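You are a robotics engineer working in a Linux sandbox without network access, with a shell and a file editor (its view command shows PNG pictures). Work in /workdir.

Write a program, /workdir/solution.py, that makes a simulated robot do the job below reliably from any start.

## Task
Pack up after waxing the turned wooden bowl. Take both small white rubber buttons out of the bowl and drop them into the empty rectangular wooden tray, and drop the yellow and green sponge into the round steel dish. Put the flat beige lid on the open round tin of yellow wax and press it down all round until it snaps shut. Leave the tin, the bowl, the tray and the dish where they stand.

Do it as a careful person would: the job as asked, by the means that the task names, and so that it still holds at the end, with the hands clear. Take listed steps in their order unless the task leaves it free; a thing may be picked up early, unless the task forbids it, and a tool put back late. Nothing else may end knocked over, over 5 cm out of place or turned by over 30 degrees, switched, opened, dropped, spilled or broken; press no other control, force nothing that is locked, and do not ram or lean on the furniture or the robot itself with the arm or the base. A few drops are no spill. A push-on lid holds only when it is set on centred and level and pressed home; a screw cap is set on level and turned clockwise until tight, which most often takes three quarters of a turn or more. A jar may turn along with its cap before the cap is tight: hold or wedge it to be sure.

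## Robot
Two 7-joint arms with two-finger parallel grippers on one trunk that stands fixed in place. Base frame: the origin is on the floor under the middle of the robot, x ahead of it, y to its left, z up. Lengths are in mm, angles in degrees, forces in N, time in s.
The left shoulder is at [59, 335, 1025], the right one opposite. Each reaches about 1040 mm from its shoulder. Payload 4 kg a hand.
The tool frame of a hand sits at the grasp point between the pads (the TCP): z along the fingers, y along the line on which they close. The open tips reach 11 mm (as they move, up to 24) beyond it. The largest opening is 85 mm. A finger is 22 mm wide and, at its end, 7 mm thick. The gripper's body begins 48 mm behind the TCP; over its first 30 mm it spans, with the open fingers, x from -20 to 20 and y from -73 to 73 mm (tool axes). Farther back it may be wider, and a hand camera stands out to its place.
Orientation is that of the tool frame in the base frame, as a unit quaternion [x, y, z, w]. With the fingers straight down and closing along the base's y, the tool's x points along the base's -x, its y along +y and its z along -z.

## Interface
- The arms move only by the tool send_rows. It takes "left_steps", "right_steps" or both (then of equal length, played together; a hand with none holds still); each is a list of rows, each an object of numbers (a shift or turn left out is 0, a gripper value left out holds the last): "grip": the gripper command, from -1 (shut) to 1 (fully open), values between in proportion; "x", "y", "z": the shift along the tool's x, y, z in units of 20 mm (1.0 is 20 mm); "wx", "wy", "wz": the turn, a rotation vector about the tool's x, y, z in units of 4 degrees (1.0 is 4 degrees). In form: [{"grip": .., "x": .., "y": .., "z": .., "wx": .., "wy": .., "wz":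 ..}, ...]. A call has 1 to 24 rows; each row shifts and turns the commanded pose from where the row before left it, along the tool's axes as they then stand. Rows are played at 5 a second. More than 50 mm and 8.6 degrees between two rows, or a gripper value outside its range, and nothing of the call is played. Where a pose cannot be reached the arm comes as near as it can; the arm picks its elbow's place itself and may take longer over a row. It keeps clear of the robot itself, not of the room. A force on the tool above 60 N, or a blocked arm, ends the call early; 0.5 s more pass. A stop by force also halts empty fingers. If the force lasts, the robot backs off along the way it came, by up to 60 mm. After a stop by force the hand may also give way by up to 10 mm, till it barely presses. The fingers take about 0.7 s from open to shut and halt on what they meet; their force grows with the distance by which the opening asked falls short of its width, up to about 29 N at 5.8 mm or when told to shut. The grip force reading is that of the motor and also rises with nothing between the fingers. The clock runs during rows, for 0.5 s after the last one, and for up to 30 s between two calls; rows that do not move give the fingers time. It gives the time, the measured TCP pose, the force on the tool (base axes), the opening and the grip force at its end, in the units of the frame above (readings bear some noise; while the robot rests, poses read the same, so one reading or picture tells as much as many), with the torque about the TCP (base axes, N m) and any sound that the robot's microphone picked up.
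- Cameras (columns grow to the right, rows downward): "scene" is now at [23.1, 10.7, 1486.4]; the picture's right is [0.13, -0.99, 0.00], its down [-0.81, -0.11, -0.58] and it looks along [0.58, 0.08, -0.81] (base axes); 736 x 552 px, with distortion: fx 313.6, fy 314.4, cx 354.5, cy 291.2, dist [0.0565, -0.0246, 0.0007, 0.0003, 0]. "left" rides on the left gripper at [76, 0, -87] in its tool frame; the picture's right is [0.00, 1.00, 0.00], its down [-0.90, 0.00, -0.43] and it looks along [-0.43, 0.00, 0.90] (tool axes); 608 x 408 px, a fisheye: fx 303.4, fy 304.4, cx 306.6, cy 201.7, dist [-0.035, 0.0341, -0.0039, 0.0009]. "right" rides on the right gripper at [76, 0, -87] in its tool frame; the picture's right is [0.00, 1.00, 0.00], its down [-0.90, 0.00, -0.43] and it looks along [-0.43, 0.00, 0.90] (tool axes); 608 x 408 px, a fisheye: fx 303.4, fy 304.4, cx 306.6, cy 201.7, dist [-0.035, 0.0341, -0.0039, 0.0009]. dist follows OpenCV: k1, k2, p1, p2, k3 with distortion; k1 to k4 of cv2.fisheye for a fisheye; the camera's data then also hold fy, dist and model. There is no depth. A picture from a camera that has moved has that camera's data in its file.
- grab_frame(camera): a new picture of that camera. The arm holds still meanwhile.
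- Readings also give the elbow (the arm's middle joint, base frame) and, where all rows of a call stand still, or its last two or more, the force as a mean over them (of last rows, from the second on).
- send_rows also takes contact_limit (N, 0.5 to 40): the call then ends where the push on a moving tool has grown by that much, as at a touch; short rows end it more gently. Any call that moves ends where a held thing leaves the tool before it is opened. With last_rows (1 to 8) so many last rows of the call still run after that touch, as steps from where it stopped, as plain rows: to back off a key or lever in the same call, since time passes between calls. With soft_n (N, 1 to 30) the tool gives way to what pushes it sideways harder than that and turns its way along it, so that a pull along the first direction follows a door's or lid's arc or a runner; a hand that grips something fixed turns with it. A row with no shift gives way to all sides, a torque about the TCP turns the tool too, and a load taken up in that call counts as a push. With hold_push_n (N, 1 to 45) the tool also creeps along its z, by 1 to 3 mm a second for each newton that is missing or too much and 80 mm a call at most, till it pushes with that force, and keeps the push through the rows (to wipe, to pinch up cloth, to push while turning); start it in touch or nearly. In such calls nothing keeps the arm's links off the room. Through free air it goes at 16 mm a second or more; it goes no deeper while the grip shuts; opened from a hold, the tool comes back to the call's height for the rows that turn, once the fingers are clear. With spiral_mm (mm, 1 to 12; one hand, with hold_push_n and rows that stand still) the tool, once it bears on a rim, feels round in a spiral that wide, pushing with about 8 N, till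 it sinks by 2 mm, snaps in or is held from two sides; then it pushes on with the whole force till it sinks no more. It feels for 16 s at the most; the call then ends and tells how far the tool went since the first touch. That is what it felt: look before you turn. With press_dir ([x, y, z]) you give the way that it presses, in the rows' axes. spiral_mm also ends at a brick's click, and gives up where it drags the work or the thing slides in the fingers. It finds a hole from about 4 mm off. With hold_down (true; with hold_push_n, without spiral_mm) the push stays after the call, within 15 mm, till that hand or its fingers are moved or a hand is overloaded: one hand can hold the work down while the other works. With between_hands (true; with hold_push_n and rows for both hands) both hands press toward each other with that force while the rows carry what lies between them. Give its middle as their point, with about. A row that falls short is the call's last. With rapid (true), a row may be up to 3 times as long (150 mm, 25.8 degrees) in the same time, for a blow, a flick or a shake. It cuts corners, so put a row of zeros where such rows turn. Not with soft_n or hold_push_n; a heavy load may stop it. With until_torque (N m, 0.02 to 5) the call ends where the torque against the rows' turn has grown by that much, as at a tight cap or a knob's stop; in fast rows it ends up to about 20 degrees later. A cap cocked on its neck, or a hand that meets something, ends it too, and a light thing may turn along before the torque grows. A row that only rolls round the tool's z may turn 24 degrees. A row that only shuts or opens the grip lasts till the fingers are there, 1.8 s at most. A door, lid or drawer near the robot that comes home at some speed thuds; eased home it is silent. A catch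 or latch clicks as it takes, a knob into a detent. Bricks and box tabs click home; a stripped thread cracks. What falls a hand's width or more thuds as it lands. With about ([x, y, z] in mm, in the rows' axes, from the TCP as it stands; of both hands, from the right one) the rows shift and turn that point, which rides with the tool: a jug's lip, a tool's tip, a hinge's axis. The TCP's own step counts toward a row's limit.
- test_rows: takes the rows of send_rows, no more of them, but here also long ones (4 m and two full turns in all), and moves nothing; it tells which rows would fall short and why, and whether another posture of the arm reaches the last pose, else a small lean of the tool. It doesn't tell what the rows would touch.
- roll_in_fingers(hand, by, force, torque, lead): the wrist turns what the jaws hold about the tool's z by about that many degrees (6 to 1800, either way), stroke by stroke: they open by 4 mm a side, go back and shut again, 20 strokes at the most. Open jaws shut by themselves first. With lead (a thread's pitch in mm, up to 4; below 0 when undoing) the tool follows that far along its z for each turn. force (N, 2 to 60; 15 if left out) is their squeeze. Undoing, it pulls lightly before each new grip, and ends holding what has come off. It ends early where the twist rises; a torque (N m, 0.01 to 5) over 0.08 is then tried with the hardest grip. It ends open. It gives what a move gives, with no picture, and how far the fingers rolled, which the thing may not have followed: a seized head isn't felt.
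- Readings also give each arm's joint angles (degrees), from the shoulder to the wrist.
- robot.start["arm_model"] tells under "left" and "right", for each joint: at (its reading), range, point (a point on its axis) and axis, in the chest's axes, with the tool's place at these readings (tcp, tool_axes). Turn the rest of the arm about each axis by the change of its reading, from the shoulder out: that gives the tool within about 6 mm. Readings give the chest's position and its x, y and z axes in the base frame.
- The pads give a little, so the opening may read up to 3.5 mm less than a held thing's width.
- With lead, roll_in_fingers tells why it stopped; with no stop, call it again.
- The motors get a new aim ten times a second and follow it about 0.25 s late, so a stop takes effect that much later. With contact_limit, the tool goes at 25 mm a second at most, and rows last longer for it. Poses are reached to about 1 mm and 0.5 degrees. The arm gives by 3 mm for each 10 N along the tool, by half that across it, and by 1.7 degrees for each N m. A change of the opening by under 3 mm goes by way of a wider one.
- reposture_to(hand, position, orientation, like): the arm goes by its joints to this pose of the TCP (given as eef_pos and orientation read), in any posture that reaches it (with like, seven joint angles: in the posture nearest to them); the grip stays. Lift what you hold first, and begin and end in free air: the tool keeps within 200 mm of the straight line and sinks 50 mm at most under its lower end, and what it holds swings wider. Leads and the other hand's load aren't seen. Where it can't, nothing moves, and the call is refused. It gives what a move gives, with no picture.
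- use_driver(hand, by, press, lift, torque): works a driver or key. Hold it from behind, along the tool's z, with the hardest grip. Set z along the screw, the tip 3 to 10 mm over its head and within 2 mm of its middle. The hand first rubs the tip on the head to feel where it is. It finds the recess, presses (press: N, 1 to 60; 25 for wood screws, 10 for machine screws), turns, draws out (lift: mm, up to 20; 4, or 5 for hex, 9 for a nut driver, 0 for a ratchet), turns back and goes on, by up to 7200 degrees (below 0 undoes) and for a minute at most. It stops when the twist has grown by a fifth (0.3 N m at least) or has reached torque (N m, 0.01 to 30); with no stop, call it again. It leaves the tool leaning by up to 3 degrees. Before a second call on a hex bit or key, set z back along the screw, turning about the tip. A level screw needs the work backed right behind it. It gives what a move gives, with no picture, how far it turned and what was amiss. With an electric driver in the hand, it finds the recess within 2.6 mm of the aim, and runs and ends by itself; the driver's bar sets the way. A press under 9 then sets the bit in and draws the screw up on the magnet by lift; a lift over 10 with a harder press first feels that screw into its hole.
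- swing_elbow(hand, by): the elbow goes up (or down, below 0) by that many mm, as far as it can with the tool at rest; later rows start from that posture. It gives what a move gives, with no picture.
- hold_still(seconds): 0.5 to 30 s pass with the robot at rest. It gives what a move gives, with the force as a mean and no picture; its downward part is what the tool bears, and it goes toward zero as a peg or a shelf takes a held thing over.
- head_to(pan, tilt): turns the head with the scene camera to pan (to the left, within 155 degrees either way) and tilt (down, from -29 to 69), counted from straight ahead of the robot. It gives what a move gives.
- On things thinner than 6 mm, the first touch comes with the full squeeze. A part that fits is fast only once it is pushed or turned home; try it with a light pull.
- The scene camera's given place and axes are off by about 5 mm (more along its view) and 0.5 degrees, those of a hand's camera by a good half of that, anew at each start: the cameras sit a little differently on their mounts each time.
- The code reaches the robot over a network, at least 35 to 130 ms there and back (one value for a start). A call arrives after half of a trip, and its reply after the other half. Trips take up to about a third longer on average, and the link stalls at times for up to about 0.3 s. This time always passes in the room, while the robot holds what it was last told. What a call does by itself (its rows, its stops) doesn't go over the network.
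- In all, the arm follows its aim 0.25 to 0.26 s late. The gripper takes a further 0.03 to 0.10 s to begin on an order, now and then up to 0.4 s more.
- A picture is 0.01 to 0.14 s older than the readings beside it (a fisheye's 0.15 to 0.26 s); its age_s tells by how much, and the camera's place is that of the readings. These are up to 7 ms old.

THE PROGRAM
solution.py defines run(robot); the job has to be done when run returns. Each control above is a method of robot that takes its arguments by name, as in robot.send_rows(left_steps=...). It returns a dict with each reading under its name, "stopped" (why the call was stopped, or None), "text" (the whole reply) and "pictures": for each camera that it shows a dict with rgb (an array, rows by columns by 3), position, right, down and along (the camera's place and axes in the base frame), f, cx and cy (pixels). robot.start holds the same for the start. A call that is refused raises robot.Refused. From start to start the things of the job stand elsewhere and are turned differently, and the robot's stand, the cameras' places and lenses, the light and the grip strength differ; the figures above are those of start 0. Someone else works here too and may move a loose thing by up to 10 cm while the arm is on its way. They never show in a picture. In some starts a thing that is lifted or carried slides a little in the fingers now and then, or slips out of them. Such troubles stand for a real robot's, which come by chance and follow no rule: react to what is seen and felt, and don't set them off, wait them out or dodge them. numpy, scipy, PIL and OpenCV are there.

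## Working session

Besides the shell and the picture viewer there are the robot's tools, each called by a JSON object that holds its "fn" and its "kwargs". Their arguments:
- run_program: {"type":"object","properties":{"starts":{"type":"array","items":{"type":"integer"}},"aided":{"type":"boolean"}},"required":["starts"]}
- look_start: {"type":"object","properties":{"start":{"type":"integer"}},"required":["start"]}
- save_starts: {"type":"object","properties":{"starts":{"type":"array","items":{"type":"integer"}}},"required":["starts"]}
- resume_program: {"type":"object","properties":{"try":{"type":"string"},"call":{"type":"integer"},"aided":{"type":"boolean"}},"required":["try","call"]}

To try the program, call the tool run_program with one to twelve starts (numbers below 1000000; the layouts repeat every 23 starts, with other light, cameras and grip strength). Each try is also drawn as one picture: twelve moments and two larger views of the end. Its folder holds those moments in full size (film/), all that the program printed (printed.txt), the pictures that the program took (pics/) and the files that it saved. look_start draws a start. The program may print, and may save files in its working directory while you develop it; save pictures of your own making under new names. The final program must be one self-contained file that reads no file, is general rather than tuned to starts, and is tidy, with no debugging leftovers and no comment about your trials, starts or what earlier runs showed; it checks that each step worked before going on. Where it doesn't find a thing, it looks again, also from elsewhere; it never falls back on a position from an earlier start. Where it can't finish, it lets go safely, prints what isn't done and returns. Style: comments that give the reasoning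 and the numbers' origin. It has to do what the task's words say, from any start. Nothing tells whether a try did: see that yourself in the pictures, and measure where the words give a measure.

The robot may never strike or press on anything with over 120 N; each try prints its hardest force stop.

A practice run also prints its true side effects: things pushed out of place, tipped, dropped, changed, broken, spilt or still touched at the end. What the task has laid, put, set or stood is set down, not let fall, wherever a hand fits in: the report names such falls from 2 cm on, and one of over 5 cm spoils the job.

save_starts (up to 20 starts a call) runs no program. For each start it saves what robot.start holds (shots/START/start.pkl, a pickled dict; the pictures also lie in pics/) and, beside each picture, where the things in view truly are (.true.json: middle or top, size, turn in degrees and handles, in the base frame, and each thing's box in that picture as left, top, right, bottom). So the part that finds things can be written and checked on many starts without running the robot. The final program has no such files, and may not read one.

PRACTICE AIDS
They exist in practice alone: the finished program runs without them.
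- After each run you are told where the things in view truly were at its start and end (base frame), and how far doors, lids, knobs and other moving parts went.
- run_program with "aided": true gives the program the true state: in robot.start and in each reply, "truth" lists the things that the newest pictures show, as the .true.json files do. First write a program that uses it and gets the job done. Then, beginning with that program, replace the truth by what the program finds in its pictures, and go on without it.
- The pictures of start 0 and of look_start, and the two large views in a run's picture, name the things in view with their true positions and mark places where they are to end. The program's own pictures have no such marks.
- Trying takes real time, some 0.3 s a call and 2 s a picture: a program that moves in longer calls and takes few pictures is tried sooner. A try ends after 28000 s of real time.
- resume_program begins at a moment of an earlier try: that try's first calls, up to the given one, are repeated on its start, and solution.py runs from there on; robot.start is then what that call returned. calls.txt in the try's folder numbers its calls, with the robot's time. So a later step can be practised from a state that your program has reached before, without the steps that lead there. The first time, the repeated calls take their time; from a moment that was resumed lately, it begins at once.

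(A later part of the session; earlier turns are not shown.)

View /workdir/view/a.png

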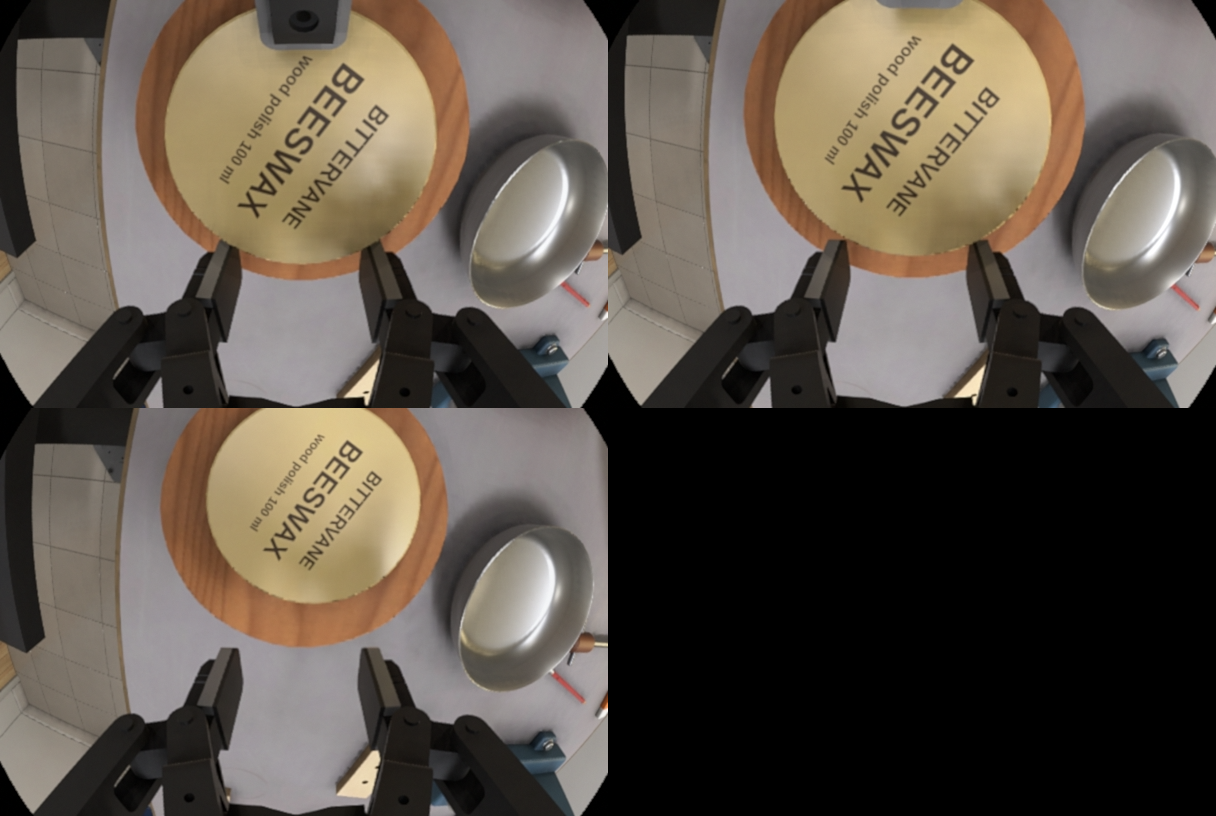

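```bash
cd /workdir; ls; wc -l src/*; cat src/a_head.py src/b_vision.py
```

```text
dev
mk.sh
pics
runs
shots
solution.py
src
start0
view
   96 src/a_head.py
  315 src/b_vision.py
  117 src/c_motion.py
  119 src/d_plan.py
  101 src/e_bench.py
  124 src/f_small.py
  119 src/g_lid.py
   11 src/z_run.py
 1002 total
"""Pack up after waxing the bowl: buttons to the tray, sponge to the dish, lid on the tin.

The head camera finds the things roughly; the hand cameras measure each one again just before it
is used, as things may be moved meanwhile. The lid is wider than a gripper opens, so it is carried
between both hands. Lengths are in mm, angles in degrees, forces in N, all in the base frame.
"""
from dataclasses import dataclass

import cv2
import numpy as np
from scipy import ndimage
from scipy.optimize import least_squares
from scipy.spatial.transform import Rotation

# ---- The robot (from its description and its arm model) ----
HANDS = ("left", "right")
SHOULDER = {"left": np.array([59.0, 335.0, 1025.0]), "right": np.array([59.0, -335.0, 1025.0])}
WRIST_TO_TCP = 310.0
WRIST_REACH = 716.0      # upper arm 421 + forearm 314, less what keeps the elbow bent by 25 degrees
CAMERA_AT = np.array([76.0, 0.0, -87.0])
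CAMERA_PITCH = 25.5      # a hand camera looks this far inward of the tool's z
FINGER_HALF_WIDTH, FINGER_END = 11.0, 7.0
FULL_OPENING = 85.0

# ---- The bench and the things on it (measured sizes; heights are above the floor) ----
BENCH_Z = 850.0
WORK_AREA = (400.0, 1020.0, -620.0, 760.0)   # x and y limits of what the two arms can reach
BOWL_RADIUS, BOWL_RIM_Z = 101.0, BENCH_Z + 63
BOWL_INSIDE = ([45, 60, 70, 77, 85, 93], BENCH_Z + np.array([7, 12, 18, 24, 39, 63]))   # radii, heights
DISH_RADIUS, DISH_RIM_Z = 75.0, BENCH_Z + 45
DISH_INSIDE = ([45, 57, 67, 71], BENCH_Z + np.array([4, 6, 35, 45]))
TRAY_SIZE, TRAY_WALL, TRAY_RIM_Z, TRAY_FLOOR_Z = (170.0, 110.0), 8.0, BENCH_Z + 26, BENCH_Z + 5
BLANK_RADIUS, BLANK_TOP_Z = 80.0, BENCH_Z + 65   # the wooden block under the tin
WAX_RADIUS, TIN_TOP_Z = 43.6, BLANK_TOP_Z + 23
LID_RADIUS, LID_HEIGHT = 47.0, 10.0
LID_SINK = 6.0           # how far the lid's skirt slips over the tin's neck by its own weight
BUTTON_WIDTH, BUTTON_HEIGHT = 19.0, 34.0
SPONGE_SIZE = (54.0, 40.0, 26.0)
TRAVEL_Z = TIN_TOP_Z + 62   # a TCP this high clears everything in the work area, with its load

UP = np.array([0.0, 0.0, 1.0])


class Trouble(Exception):
    """A step cannot be completed."""


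# ================================ Geometry ================================

def heading(degrees):
    """The level unit vector with this bearing."""
    angle = np.radians(degrees)
    return np.stack([np.cos(angle), np.sin(angle), np.zeros_like(angle)], -1)


def bearing(vector):
    return float(np.degrees(np.arctan2(vector[1], vector[0])))


def wrap(degrees, period=360.0):
    return (degrees + period / 2) % period - period / 2


def turn(rotation_vector):
    return Rotation.from_rotvec(rotation_vector, degrees=True).as_matrix()


def at_height(point, z):
    return np.array([point[0], point[1], z])


def apart(a, b):
    """Distance as seen from above."""
    return float(np.hypot(a[0] - b[0], a[1] - b[1]))


def attitude(spin, lean=(0.0, 0.0, 0.0)):
    """Tool axes: fingers down, camera toward the bearing `spin`, then the tips swung out along
    the level vector `lean`, whose length is the angle."""
    upright = np.column_stack([heading(spin), heading(spin - 90), -UP])
    return turn(np.cross(lean, UP)) @ upright


def spin_and_lean(axes):
    lean = np.degrees(np.arccos(np.clip(-axes[2, 2], -1, 1))) * heading(bearing(axes[:, 2]))
    return bearing(turn(np.cross(UP, lean)) @ axes[:, 0]), lean


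def tip_reach(opening):
    """How far the fingertips stand beyond the TCP; measured by touching the bench."""
    return float(np.interp(opening, [0, 20, 30, 50, 70, 85], [23.8, 23.9, 23.4, 20.8, 16.2, 10.8]))


def reach_to_spare(hand, position, axes):
    return WRIST_REACH - np.linalg.norm(position - WRIST_TO_TCP * axes[..., 2] - SHOULDER[hand], axis=-1)


# ================================ Seeing ================================

@dataclass
class Spot:
    """Where a thing was seen: the middle of its top and the bearing of its long side. The small
    things also get their length, width and height as they lie."""
    at: np.ndarray
    yaw: float = 0.0
    size: tuple = ()


class View:
    """One picture with its camera model. `mount` corrects the camera's stated place: a shift
    and a turn, both in the camera's own axes."""

    def __init__(self, picture, mount=np.zeros(6), grey=None):
        self.picture = picture
        self.rgb = np.asarray(picture["rgb"], np.float32)
        self.correct(mount)
        self.grey = self.bench_colour(grey)

    def correct(self, mount):
        stated = np.column_stack([self.picture[k] for k in ("right", "down", "along")])
        self.eye = np.asarray(self.picture["position"], float) + stated @ mount[:3]
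        self.axes = stated @ turn(mount[3:])

    def pixels(self, points):
        p, k = self.picture, self.picture["dist"]
        x, y, z = np.moveaxis((np.asarray(points, float) - self.eye) @ self.axes, -1, 0)
        if p["model"] == "fisheye":
            r = np.hypot(x, y) + 1e-9
            angle = np.minimum(np.arctan2(r, z), 1.4)
            scale = angle * np.polyval([k[3], k[2], k[1], k[0], 1], angle ** 2) / r
            u, v = x * scale, y * scale
        else:
            x, y = x / np.maximum(z, 1.0), y / np.maximum(z, 1.0)
            r2 = np.minimum(x * x + y * y, 2.5)     # the polynomial folds back outside the picture
            scale = np.polyval([k[4], k[1], k[0], 1], r2)
            u = x * scale + 2 * k[2] * x * y + k[3] * (r2 + 2 * x * x)
            v = y * scale + k[2] * (r2 + 2 * y * y) + 2 * k[3] * x * y
        return np.stack([p["cx"] + p["f"] * u, p["cy"] + p["fy"] * v], -1)

    def on_level(self, pixels, z):
        """The points at height z that these pixels show."""
        p = self.picture
        matrix = np.array([[p["f"], 0, p["cx"]], [0, p["fy"], p["cy"]], [0, 0, 1.0]])
        undo = cv2.fisheye.undistortPoints if p["model"] == "fisheye" else cv2.undistortPoints
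        flat = undo(np.asarray(pixels, float).reshape(-1, 1, 2), matrix, np.asarray(p["dist"], float))
        rays = np.column_stack([flat[:, 0], np.ones(len(flat))]) @ self.axes.T
        return self.eye + rays * ((z - self.eye[2]) / rays[:, 2])[:, None]

    def sample(self, points):
        """The colours seen toward a 2D array of points; black outside the picture."""
        uv = self.pixels(points).astype(np.float32)
        return cv2.remap(self.rgb, uv[..., 0], uv[..., 1], cv2.INTER_LINEAR)

    def bench_colour(self, earlier):
        """The grey bench top is the white balance: it is the commonest nearly neutral colour.
        Where little of it shows, the same camera's earlier value serves."""
        colours = self.sample(level_grid(WORK_AREA, BENCH_Z, 5.0)).reshape(-1, 3)
        colours = colours[(colours.min(1) > 55) & (colours.max(1) < 235)]
        tints = np.log(colours[:, :2] / colours[:, 1:])
        bins = np.arange(-0.2, 0.21, 0.02)
        counts = ndimage.gaussian_filter(np.histogram2d(*tints.T, bins=bins)[0], 1.0)
        commonest = bins[list(np.unravel_index(counts.argmax(), counts.shape))] + 0.01
        bench = colours[np.linalg.norm(tints - commonest, axis=1) < 0.05]
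        if len(bench) >= 1000:
            return np.median(bench, axis=0)
        return np.full(3, 140.0) if earlier is None else earlier


def level_grid(area, z, step):
    x, y = np.meshgrid(np.arange(area[0], area[1], step), np.arange(area[2], area[3], step), indexing="ij")
    return np.stack([x, y, np.full_like(x, z)], -1)


class Tints:
    """Materials at some points of a view, told apart by log colour ratios against the bench.
    Measured (red/green, green/blue): cherry wood 0.35, 0.42; wax 0.17, 0.7; lid and tray 0.09,
    0.32; scouring side of the sponge -0.5, 0.38; steel and white rubber about 0, 0.1. The black
    fingers have a log brightness under -1."""

    def __init__(self, view, points):
        self.points = points
        r, g, b = np.moveaxis(np.log((view.sample(points) + 1) / view.grey), -1, 0)
        self.red, self.yellow, self.light = red, yellow, light = r - g, g - b, g
        self.lit = light > -1.0
        self.wood = self.lit & (red > 0.22) & (yellow > 0.22) & (yellow < red + 0.3)
        # A lamp's sheen makes the wax both brighter and paler.
        self.wax = (light > -0.3) & (red > -0.02) & (red < 0.28) & (yellow > np.where(light > 0.3, 0.29, 0.45))
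        self.beige = (light > -0.7) & (red > -0.02) & (red < 0.19) & (yellow > 0.19) & (yellow < 0.5)
        self.green = (light > -1.4) & (red < -0.25) & (yellow > 0.15)
        self.foam = self.lit & (red > -0.05) & (red < 0.32) & (yellow > red + 0.45)
        self.neutral = self.lit & (red > -0.15) & (red < 0.15) & (yellow > -0.15) & (yellow < 0.24)
        self.bench = (light > -0.7) & (abs(red) < 0.07) & (abs(yellow) < 0.09)


def top_view(view, z, near=None, span=240.0, step=2.0):
    """The picture laid flat at height z: round `near`, or over the whole work area."""
    area = WORK_AREA if near is None else (near[0] - span, near[0] + span, near[1] - span, near[1] + span)
    return Tints(view, level_grid(area, z, step))


def offsets(radius, step=2.0):
    line = np.arange(-np.ceil(radius / step), np.ceil(radius / step) + 1) * step
    return np.meshgrid(line, line, indexing="ij")


def share(values, shape):
    """At every cell, the mean of `values` under `shape` laid there."""
    kernel = shape.astype(np.float32) / shape.sum()
    return cv2.filter2D(values.astype(np.float32), -1, kernel, borderType=cv2.BORDER_CONSTANT)


def best_cell(flat, scores, enough, yaw=0.0):
    cell = np.unravel_index(scores.argmax(), scores.shape)
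    return Spot(flat.points[cell].copy(), yaw) if scores[cell] >= enough else None


def round_patch(material, inner, radius, unwanted=None):
    """Scores a ring of the material, from `inner` to `radius`, with nothing unwanted (by default,
    more of the same) just outside."""
    r = np.hypot(*offsets(radius + 14))
    return (share(material, (r >= inner) & (r <= radius))
            - share(material if unwanted is None else unwanted, (r > radius) & (r <= radius + 14)))


def find_bowl(view, near=None):
    flat = top_view(view, BOWL_RIM_Z, near)
    return best_cell(flat, round_patch(flat.wood, 0.8 * BOWL_RADIUS, BOWL_RADIUS), 0.55)


def find_tin(view, near=None):
    flat = top_view(view, TIN_TOP_Z, near)
    return best_cell(flat, round_patch(flat.wax, 0, WAX_RADIUS), 0.65)


def find_blank(view, near):
    flat = top_view(view, BLANK_TOP_Z, near, 150.0)
    return best_cell(flat, round_patch(flat.wood | flat.wax, 0.7 * BLANK_RADIUS, BLANK_RADIUS), 0.55)


def find_lid(view, near=None, z=BENCH_Z + LID_HEIGHT):
    flat = top_view(view, z, near)
    brass = flat.beige | flat.wax       # it shines, so its tint runs from the tray's to the wax's
    return best_cell(flat, round_patch(brass, 0.6 * LID_RADIUS, LID_RADIUS, brass | flat.wood), 0.65)


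def find_tray(view, near=None):
    flat = top_view(view, TRAY_RIM_Z, near)
    x, y = offsets(np.hypot(*TRAY_SIZE) / 2 + 16)
    best = None
    for yaw in np.arange(0.0, 180.0, 4.0):
        c, s, _ = heading(yaw)
        outside = np.maximum(abs(c * x + s * y) - TRAY_SIZE[0] / 2, abs(c * y - s * x) - TRAY_SIZE[1] / 2)
        scores = (share(flat.beige, (outside <= 0) & (outside > -24))
                  - share(flat.beige, (outside > 0) & (outside <= 12)))
        if best is None or scores.max() > best[0].max():
            best = scores, yaw
    return best_cell(flat, best[0], 0.52, best[1])


def find_dish(view, near=None):
    """Steel has the bench's colour, so the dish is known by its outline: edges that run along a
    circle of its size, with a colourless wall inside them that is darker than the bench."""
    flat = top_view(view, DISH_RIM_Z, near)
    gx, gy = (ndimage.gaussian_filter(flat.light, 0.8, order=order) for order in ((1, 0), (0, 1)))
    strength = gx ** 2 + gy ** 2 + 0.015 ** 2       # weaker slopes than this are grain
    x, y = offsets(DISH_RADIUS + 2)
    r = np.hypot(x, y) + 1e-6
    rim = (abs(r - DISH_RADIUS) <= 2.0).astype(np.float32)
    rim /= rim.sum()
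    outline = sum(cv2.filter2D((g / strength).astype(np.float32), -1, (rim * n / r ** 2).astype(np.float32))
                  for g, n in ((gx * gx - gy * gy, x * x - y * y), (2 * gx * gy, 2 * x * y)))
    wall = share(flat.neutral & (flat.light < -0.12), (r > DISH_RADIUS - 16) & (r < DISH_RADIUS - 3))
    return best_cell(flat, outline * (wall > 0.4), 0.5)


FINDERS = {"bowl": find_bowl, "tin": find_tin, "lid": find_lid, "tray": find_tray, "dish": find_dish}


# A level disc is given by its visible radius and the mix of red, green and blue that sets it off
# best: the wax from the tin's white rim, the lid from both the bench and the wood.
WAX_DISC, LID_DISC = (WAX_RADIUS, (0.0, 1.0, -1.0)), (45.75, (-1.0, 2.0, -1.0))


def rim_pixels(view, centre, disc, slack):
    """Pixels on the outline of a disc. Along spokes, the outline is where the disc's tint falls
    off fastest; spokes that meet a dark finger are left out."""
    radius, mix = disc
    radii = np.arange(radius - slack - 3, radius + slack + 3, 0.2)
    spokes = centre + heading(np.arange(0.0, 360.0, 2.0))[:, None] * radii[None, :, None]
    colour = view.sample(spokes) / view.grey
    tint = colour @ mix
    fall = -ndimage.gaussian_filter1d(tint, 2.5, axis=1, order=1)
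    index, edge = np.arange(len(spokes)), 15 + fall[:, 15:-15].argmax(1)
    inside, outside = tint[index, edge - 12], tint[index, edge + 12]
    good = (inside > 0.1) & (outside < 0.7 * inside) & (colour[index, edge + 12, 1] > 0.27)
    return view.pixels(spokes[index, edge][good])


def fit_disc(view, guess, disc, free_height=False):
    """The middle of a disc to a fraction of a pixel, or None if under a third of its outline
    shows. With free_height, the disc's apparent size gives its height too."""
    centre = np.array(guess, float)
    for slack in (7.0, 3.0):
        pixels = rim_pixels(view, centre, disc, slack)
        if len(pixels) < 60:
            return None

        def misfit(x):
            points = view.on_level(pixels, x[2] if free_height else centre[2])
            return np.linalg.norm(points[:, :2] - x[:2], axis=1) - (disc[0] if free_height else x[2])

        start = centre if free_height else np.array([*centre[:2], disc[0]])
        fit = least_squares(misfit, start, loss="cauchy", f_scale=0.3, x_scale=1.0)
        centre = fit.x if free_height else at_height(fit.x, centre[2])
    fit_disc.dbg = (len(pixels), float(fit.x[2].round(2)), float(np.median(abs(fit.fun)).round(2)))
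    return centre if np.median(abs(fit.fun)) < 0.6 else None


def fit_mount(views, centres):
    """A hand camera's true mounting from several views of the wax disc: only the right one makes
    all outlines meet in one circle. Its stated error (3 mm, 0.3 degrees) is a weak prior.
    Gives the mounting and how far the outlines still disagree."""
    outlines = [rim_pixels(view, centre, WAX_DISC, 3.0) for view, centre in zip(views, centres)]

    def misfit(x):
        errors = []
        for view, pixels in zip(views, outlines):
            view.correct(x[:6])
            errors.append(np.linalg.norm(view.on_level(pixels, x[8])[:, :2] - x[6:8], axis=1) - x[9])
        return np.concatenate(errors + [x[:3] / 6, x[3:6] / 0.6])

    fit = least_squares(misfit, np.r_[np.zeros(6), np.mean(centres, axis=0), WAX_RADIUS],
                        loss="soft_l1", f_scale=0.5)
    return fit.x[:6], fit.x[6:9], float(np.sqrt(np.mean(fit.fun[:-6] ** 2)))


def patches(flat, mask, least, most):
    """The connected parts of a mask with an area between two bounds, each as its points."""
    cell = (flat.points[1, 0, 0] - flat.points[0, 0, 0]) ** 2
    labels, count = ndimage.label(mask)
    areas = np.bincount(labels.ravel(), minlength=count + 1) * cell
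    return [flat.points[labels == k] for k in range(1, count + 1) if least <= areas[k] <= most]


def oblong(points):
    """Middle, length, width and bearing of the smallest rectangle round some level points."""
    middle, (a, b), angle = cv2.minAreaRect(points[:, :2].astype(np.float32))
    return at_height(middle, points[0, 2]), max(a, b), min(a, b), angle if a >= b else angle + 90



def find_sponge(view, near, floor_z, span=110.0):
    """The sponge shows green from above, unless it has tumbled and shows its yellow foam."""
    flat = top_view(view, floor_z + SPONGE_SIZE[2], near, span, 1.0)
    for mask in (flat.green, flat.green | flat.foam):
        for points in patches(flat, ndimage.binary_opening(mask, iterations=2), 800, 3400):
            middle, length, width, yaw = oblong(points)
            size = min(((SPONGE_SIZE[a], SPONGE_SIZE[b], SPONGE_SIZE[3 - a - b]) for a, b in ((0, 1), (0, 2), (1, 2))),
                       key=lambda s: np.hypot(s[0] - length, s[1] - width))
            if np.hypot(size[0] - length, size[1] - width) < 12:
                return [Spot(view.on_level(view.pixels(middle), floor_z + size[2])[0], yaw, size)]
    return []


def morph(image, operation, radius):
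    disc = np.hypot(*offsets(radius, 1.0)) <= radius
    return cv2.morphologyEx(image.astype(np.float32), operation, disc.astype(np.uint8))


def button_patches(flat):
    """On wood a button is a spot less yellow than everything round it. On the grey bench it is
    a spot of bright rubber and glinting steel with plain bench round most of it."""
    pale = flat.lit & (abs(flat.red) < 0.2) & (flat.yellow > -0.2) & (flat.yellow < 0.3)
    glint = ndimage.gaussian_gradient_magnitude(flat.light, 0.8) > 0.06
    on_wood = pale & (morph(flat.yellow, cv2.MORPH_BLACKHAT, 22) > 0.15)
    on_bench = pale & (glint | (morph(flat.light, cv2.MORPH_TOPHAT, 14) > 0.15) & (flat.light > 0.05))
    for mask in (on_wood, on_bench):
        labels, count = ndimage.label(morph(morph(mask, cv2.MORPH_CLOSE, 3), cv2.MORPH_OPEN, 4))
        for patch in (labels == k for k in range(1, count + 1)):
            if not 170 < patch.sum() < 1100:
                continue
            away = ndimage.distance_transform_edt(~patch)
            ring = (away > 3) & (away < 9)
            if mask is on_wood:
                stands_out = np.mean(flat.yellow[ring] > np.median(flat.yellow[patch]) + 0.12) > 0.85
            else:
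                shine = np.percentile(flat.light[patch], 75)
                duller = flat.light[ring] < shine - 0.1
                plain = (flat.bench & ~glint & (flat.light > -0.45))[ring]
                stands_out = shine > 0.05 and np.mean(plain & duller) > 0.5 and np.mean(pale[ring] & ~duller) < 0.1
            if stands_out:
                yield flat.points[patch]


def find_buttons(view, near, floor_z, span=110.0):
    """From above, a standing button is round; a lying one shows 27 mm of rubber and head, and
    a thin stud. A patch too large for one button is two that touch."""
    found = []
    for patch in button_patches(top_view(view, floor_z + BUTTON_WIDTH / 2, near, span, 1.0)):
        along = (patch - patch.mean(0)) @ heading(oblong(patch)[3])
        for points in ([patch] if len(patch) < 620 else [patch[along < 0], patch[along >= 0]]):
            spread, directions = np.linalg.eigh(np.cov(points[:, :2].T))
            width, length = 3.75 * np.sqrt(spread)      # between a disc's 4 and a rectangle's 3.46
            if not (11 < width < 25 and length < 40):
                continue
            size = (BUTTON_WIDTH, BUTTON_WIDTH, BUTTON_HEIGHT)
            size, seen_at = (size[::-1], 0.5) if length > 1.27 * width else (size, 0.7)
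            middle = view.on_level(view.pixels(points.mean(0)), floor_z + seen_at * size[2])[0]
            found.append(Spot(at_height(middle, floor_z + size[2]), bearing(directions[:, 1]), size))
            found[-1].dbg = (round(length), round(width), len(points))
    return found
```

```bash
cd /workdir; cat src/c_motion.py src/d_plan.py src/e_bench.py
```

```text
# ================================ Moving ================================

def row_between(position, axes, next_position, next_axes):
    """The row that takes a tool from one pose to the next, in units of 20 mm and 4 degrees."""
    shift = axes.T @ (next_position - position) / 20.0
    twist = Rotation.from_matrix(axes.T @ next_axes).as_rotvec(degrees=True) / 4.0
    return dict(zip(("x", "y", "z", "wx", "wy", "wz"), map(float, [*shift, *twist])))


def look_pose(hand, target, distance, spin=0.0, lean=12.0, aim=8.0):
    """A pose whose camera has the target `aim` degrees above the picture's middle, clear of the
    fingers, or with aim=None straight below it. The hand leans out as far as its reach needs."""
    front = bearing(target - SHOULDER[hand])
    for tilt in np.arange(lean, 66.0, 3.0):
        axes = attitude(front + spin, tilt * heading(front))
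        sight = -UP if aim is None else axes @ turn([0, aim - CAMERA_PITCH, 0]) @ UP
        position = target - distance * sight - axes @ CAMERA_AT
        if reach_to_spare(hand, position, axes) > 0:
            break
    return position, axes


class Arms:
    """Straight moves of one hand or both, each starting from the pose last read."""

    def __init__(self, robot):
        self.robot = robot
        self.now = robot.start

    def pose(self, hand):
        return (np.array(self.now[hand + "_eef_pos"], float),
                Rotation.from_quat(self.now[hand + "_orientation"]).as_matrix())

    def force(self, hand):
        return np.array(self.now[hand + "_wrist_force"], float)

    def opening(self, hand):
        return self.now[hand + "_grip_width"]

    def rest(self):
        """Lets the arms come to rest, so that a picture and the readings agree."""
        self.now = self.robot.hold_still(seconds=0.5)

    def send(self, rows, **options):
        """Plays each hand's rows, 24 to a call. False if something ended them early."""
        for first in range(0, len(next(iter(rows.values()))), 24):
            batch = {hand + "_steps": steps[first:first + 24] for hand, steps in rows.items()}
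            self.now = self.robot.send_rows(**batch, **options)
            if self.now["stopped"]:
                return False
        return True

    def grip(self, hand, opening):
        self.send({hand: [{"grip": float(np.clip(2 * opening / FULL_OPENING - 1, -1, 1))}]})

    def path(self, hand, position, axes):
        """The way to a pose as a function of 0 to 1, with its length and its turn. The last joint
        is at zero when the camera faces away from the shoulder, so the hand always turns through
        that side and never runs into the joint's limit."""
        start, start_axes = self.pose(hand)
        (spin0, lean0), (spin1, lean1) = spin_and_lean(start_axes), spin_and_lean(axes)
        wound = self.now[hand + "_joint angles"][6] * (1 if hand == "right" else -1)
        front0, front1 = bearing(start - SHOULDER[hand]), bearing(position - SHOULDER[hand])
        spin0 = front0 + wound + wrap(spin0 - front0 - wound)
        spin1 = front1 + wrap(spin1 - front1)

        def pose_at(t):
            return start + t * (position - start), attitude(spin0 + t * (spin1 - spin0), lean0 + t * (lean1 - lean0))

        return pose_at, np.linalg.norm(position - start), abs(spin1 - spin0) + np.linalg.norm(lean1 - lean0)

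    def move(self, goals, step=40.0, **options):
        """Takes hands to their poses in rows of `step` mm and 8 degrees at most."""
        paths = {hand: self.path(hand, *goal) for hand, goal in goals.items()}
        count = int(np.ceil(max(max(length / step, angle / 8.0, 1) for _, length, angle in paths.values())))
        rows = {}
        for hand, (pose_at, _, _) in paths.items():
            poses = [pose_at(k / count) for k in range(count + 1)]
            rows[hand] = [row_between(*a, *b) for a, b in zip(poses, poses[1:])]
        return self.send(rows, **options)

    def go(self, goals, step=40.0, within=8.0):
        """A move through free air that has to arrive; it is repeated to get within so many mm."""
        for _ in range(3):
            if not self.move(goals, step):
                raise Trouble(f"a move ended early: {self.now['stopped']}")
            miss = max(np.linalg.norm(self.pose(hand)[0] - goal[0]) for hand, goal in goals.items())
            if miss <= within:
                return
        if miss > 8.0:
            raise Trouble("a pose is out of reach")

    def rise(self, hand, z=TRAVEL_Z, step=20.0):
        position, axes = self.pose(hand)
        if position[2] < z - 10:
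            self.go({hand: (at_height(position, z), axes)}, step)

    def travel(self, hand, position, axes, within=8.0):
        """Up, across and down."""
        self.rise(hand)
        if position[2] < TRAVEL_Z - 10:
            self.go({hand: (at_height(position, TRAVEL_Z), axes)})
        self.go({hand: (position, axes)}, within=within)

    def lower(self, hand, position, axes, limit=2.0):
        """Moves slowly toward a pose. True if the hand or its load met something on the way."""
        return not self.move({hand: (position, axes)}, step=4.0, contact_limit=limit)

    def park(self, *hands):
        """Beside the trunk, short of the bench, where the head camera sees past the arms."""
        for hand in hands:
            self.rise(hand)
        sides = {hand: np.sign(SHOULDER[hand][1]) for hand in hands}
        self.go({hand: (np.array([330.0, 620.0 * side, 1130.0]), attitude(20.0 * side))
                 for hand, side in sides.items()}, within=30.0)


# ================================ Choosing poses ================================

def hand_points(opening):
    """Points on the outside of a hand, in tool axes: closely set on the fingers, which thicken
    toward their links, and loosely on the body, the wrist and the camera."""
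    points = []
    for back in (0, 6, 12, 18, 26, 34, 44):
        thickness = FINGER_END + 0.6 * max(0, back - 14)
        across = np.linspace(-1, 1, 5) * (FINGER_HALF_WIDTH + 3 * (back > 20))
        points += [(x, side * y, tip_reach(opening) - back)
                   for x in across for y in (opening / 2, opening / 2 + thickness) for side in (-1, 1)]
    points += [(x, y, z) for x in (-20, 20) for y in np.linspace(-73, 73, 7) for z in (-48, -78)]
    points += [(*(45 * heading(angle))[:2], z) for angle in range(0, 360, 30) for z in (-85, -120, -170, -230)]
    points += [CAMERA_AT + (x, y, z) for x in (-20, 20) for y in (-22, 22) for z in (-25, 10)]
    return np.array(points, float)


# Obstacles are functions that give the distance of points from them. Each reaches down to the
# bench, so a pose that is clear of them can also be reached straight from above.

def column(centre, radius, top):
    return lambda p: np.maximum(np.linalg.norm(p[..., :2] - centre[:2], axis=-1) - radius, p[..., 2] - top)


def outside_of(points, spot, size):
    """How far points lie outside a level rectangle; below zero within it."""
    along, across = (abs((points - spot.at) @ heading(spot.yaw + angle)) for angle in (0, 90))
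    return np.maximum(along - size[0] / 2, across - size[1] / 2)


def small_thing(spot):
    if spot.size[0] == spot.size[1]:
        return column(spot.at, spot.size[0] / 2, spot.at[2])
    return lambda p: np.maximum(outside_of(p, spot, spot.size), p[..., 2] - spot.at[2])


def basin(spot, radius, inside):
    def distance(p):
        r = np.linalg.norm(p[..., :2] - spot.at[:2], axis=-1)
        from_wall = np.interp(p[..., 2], inside[1], inside[0], right=np.inf) - r
        return np.maximum(r - radius, np.minimum(p[..., 2] - np.interp(r, *inside), from_wall))
    return distance


def tray_walls(spot):
    def distance(p):
        outside = outside_of(p, spot, TRAY_SIZE)
        hollow = np.minimum(-outside - TRAY_WALL, p[..., 2] - TRAY_FLOOR_Z)
        return np.maximum.reduce([outside, hollow, p[..., 2] - TRAY_RIM_Z])
    return distance


def clearance(obstacles, positions, axes, opening):
    """The least distance from a hand to the obstacles, for one pose or for a stack of them."""
    points = positions[..., None, :] + hand_points(opening) @ np.swapaxes(axes, -1, -2)
    return np.min([obstacle(points).min(-1) for obstacle in obstacles], axis=0)


def attitudes(hand, point):
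    """A stack of ways to hold the hand over a point, and what speaks against each. A lean about
    the closing line leaves the pads upright and costs little; a lean along it costs more."""
    front = bearing(point - SHOULDER[hand])
    choices = [(spin, pitch, roll) for spin in range(-100, 101, 10) for pitch in range(-40, 51, 5)
               for roll in (-24, -16, -8, 0, 8, 16, 24)]
    spin, pitch, roll = np.array(choices, float).T
    upright = np.stack([heading(front + spin), heading(front + spin - 90), -UP + 0 * heading(spin)], -1)
    axes = upright @ Rotation.from_euler("XY", np.column_stack([roll, pitch]), degrees=True).as_matrix()
    return axes, 0.005 * abs(spin) + 0.03 * abs(pitch) + 0.12 * abs(roll)


def plan_grasp(hand, thing, obstacles):
    """The grasp from above that leaves the most room round the fingers, up to 6 mm, and is
    otherwise the most upright and the deepest. Gives score, position, axes and opening."""
    all_axes, all_costs = attitudes(hand, thing.at)
    closing = np.degrees(np.arctan2(all_axes[:, 1, 1], all_axes[:, 0, 1]))
    length, width, height = thing.size
    sides = [(width, 0 * closing)] if length == width else [
        (width, abs(wrap(closing - thing.yaw - 90, 180))), (length, abs(wrap(closing - thing.yaw, 180)))]
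    best = (-np.inf,)
    for span, askew in sides:
        for raised in (4.0, 8.0, 12.0):
            if raised > height - 11:
                continue
            # The pads meet the thing 8 mm behind their tips; their lowest corner stays `raised`
            # over the thing's foot.
            positions = thing.at - (tip_reach(span) - 8) * all_axes[:, :, 2]
            tips = hand_points(span)[:20]
            positions[:, 2] = thing.at[2] - height + raised - (all_axes[:, 2] @ tips.T).min(1)
            usable = (askew <= 12) & (reach_to_spare(hand, positions, all_axes) > 3)
            if not usable.any():
                continue
            positions, axes = positions[usable], all_axes[usable]
            costs = all_costs[usable] + 0.1 * askew[usable] + 0.15 * raised
            shut = clearance(obstacles, positions, axes, span)
            for gap in (4.0, 6.0, 9.0):
                room = np.minimum(shut, clearance(obstacles + [small_thing(thing)], positions, axes, span + 2 * gap))
                scores = np.minimum(room, 6.0) - costs + 0.1 * gap
                k = scores.argmax()
                if scores[k] > best[0]:
                    best = scores[k], room[k], positions[k], axes[k], span + 2 * gap
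    if len(best) == 1:
        raise Trouble("it lies out of reach")
    return best[0], *best[2:]


def plan_release(hand, foot, held_foot, held_up, opening, obstacles):
    """The pose that stands a held thing on the point `foot`, tilted as little as reach and room
    allow. held_foot and held_up are its foot and its upright in tool axes."""
    axes, costs = attitudes(hand, foot)
    positions = foot - axes @ held_foot
    usable = reach_to_spare(hand, positions, axes) > 3
    if not usable.any():
        raise Trouble("its place is out of reach")
    positions, axes, costs = positions[usable], axes[usable], costs[usable]
    tilt = np.degrees(np.arccos(np.clip(axes[:, 2] @ held_up, -1, 1)))
    k = (np.minimum(clearance(obstacles, positions + 4 * UP, axes, opening), 6.0) - 0.3 * tilt - 0.2 * costs).argmax()
    return positions[k], axes[k]


# ================================ Keeping track of the bench ================================

class Bench:
    """Where the large things were last seen, and the ways of looking for them."""

    def __init__(self, arms):
        self.arms = arms
        self.things = {}
        self.mounts = {}
        self.greys = {}

    def look(self, camera):
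        self.arms.rest()
        picture = self.arms.robot.grab_frame(camera=camera)["pictures"][camera]
        view = View(picture, self.mounts.get(camera, np.zeros(6)), self.greys.get(camera))
        self.greys[camera] = view.grey
        return view

    def look_at(self, hand, target, distance, **manner):
        self.arms.travel(hand, *look_pose(hand, target, distance, **manner))
        return self.look(hand)

    def survey(self, names):
        """Looks over the bench with the head, turning it until all these things are seen."""
        missing = list(names)
        for pan, tilt in ((4, 45), (28, 48), (-22, 48), (0, 33), (0, 58)):
            self.arms.robot.head_to(pan=pan, tilt=tilt)
            view = self.look("scene")
            seen = {name: FINDERS[name](view) for name in missing}
            self.things.update({name: spot for name, spot in seen.items() if spot})
            missing = [name for name in missing if not seen[name]]
            if not missing:
                break

    def locate(self, name, hand, distance=250.0, aim=8.0):
        """Measures a thing from right above. If it is not where it was, the hand looks from higher
        up and then the head looks. Gives the view that showed it."""
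        for attempt in range(3):
            if name in self.things:
                for extra in (0.0, 0.0, 140.0, 0.0):
                    expected = self.things[name].at
                    view = self.look_at(hand, expected, distance + extra, aim=aim, spin=25.0 * attempt)
                    spot = FINDERS[name](view, expected)
                    if spot:
                        self.things[name] = spot
                        if not extra and apart(spot.at, expected) < 35:
                            return view
            self.arms.rise(hand, TRAVEL_Z + 150, 40.0)
            self.survey([name])
        raise Trouble(f"the {name} is not to be seen")

    def calibrate(self, hand):
        """Finds a hand camera's true mounting from five views of the wax, and the tin with it.
        Turns show the sideways error, the slanted and the far view the error in depth."""
        for _ in range(3):
            view = self.locate("tin", hand, 260.0)
            views, centres = [], []
            for manner in (None, (200.0, -80.0, 12.0), (190.0, 0.0, 52.0), (180.0, 0.0, 12.0), (200.0, 80.0, 12.0)):
                if manner:
                    view = self.look_at(hand, self.things["tin"].at, manner[0], spin=manner[1], lean=manner[2])
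                spot = find_tin(view, self.things["tin"].at)
                centre = spot and fit_disc(view, spot.at, WAX_DISC)
                if centre is None:
                    break
                views.append(view)
                centres.append(centre)
            else:
                mount, centre, disagreement = fit_mount(views, centres)
                if disagreement < 0.4:      # more than that, and the tin has moved between the views
                    self.mounts[hand], self.things["tin"] = mount, Spot(centre)
                    blank = find_blank(views[0], centre)
                    self.things["blank"] = blank or Spot(centre)
                    return
        raise Trouble("the tin cannot be measured")

    def obstacles(self):
        shapes = {"bowl": lambda spot: basin(spot, BOWL_RADIUS, BOWL_INSIDE),
                  "dish": lambda spot: basin(spot, DISH_RADIUS, DISH_INSIDE),
                  "tray": tray_walls,
                  "blank": lambda spot: column(spot.at, BLANK_RADIUS, BLANK_TOP_Z),
                  "tin": lambda spot: column(spot.at, LID_RADIUS, TIN_TOP_Z)}
        return [shape(self.things[name]) for name, shape in shapes.items() if name in self.things]

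    def holds(self, name, point):
        """Whether a point lies within the bowl, the dish or the tray."""
        spot = self.things[name]
        if name == "tray":
            return outside_of(point, spot, TRAY_SIZE) < -TRAY_WALL / 2
        return apart(point, spot.at) < {"bowl": BOWL_RADIUS, "dish": DISH_RADIUS}[name] - 8

    def floor_under(self, point):
        for name, inside in (("bowl", BOWL_INSIDE), ("dish", DISH_INSIDE)):
            if name in self.things and self.holds(name, point):
                return float(np.interp(apart(point, self.things[name].at), *inside))
        if "tray" in self.things and self.holds("tray", point):
            return TRAY_FLOOR_Z
        if "blank" in self.things and apart(point, self.things["blank"].at) < BLANK_RADIUS:
            return BLANK_TOP_Z
        return BENCH_Z
```

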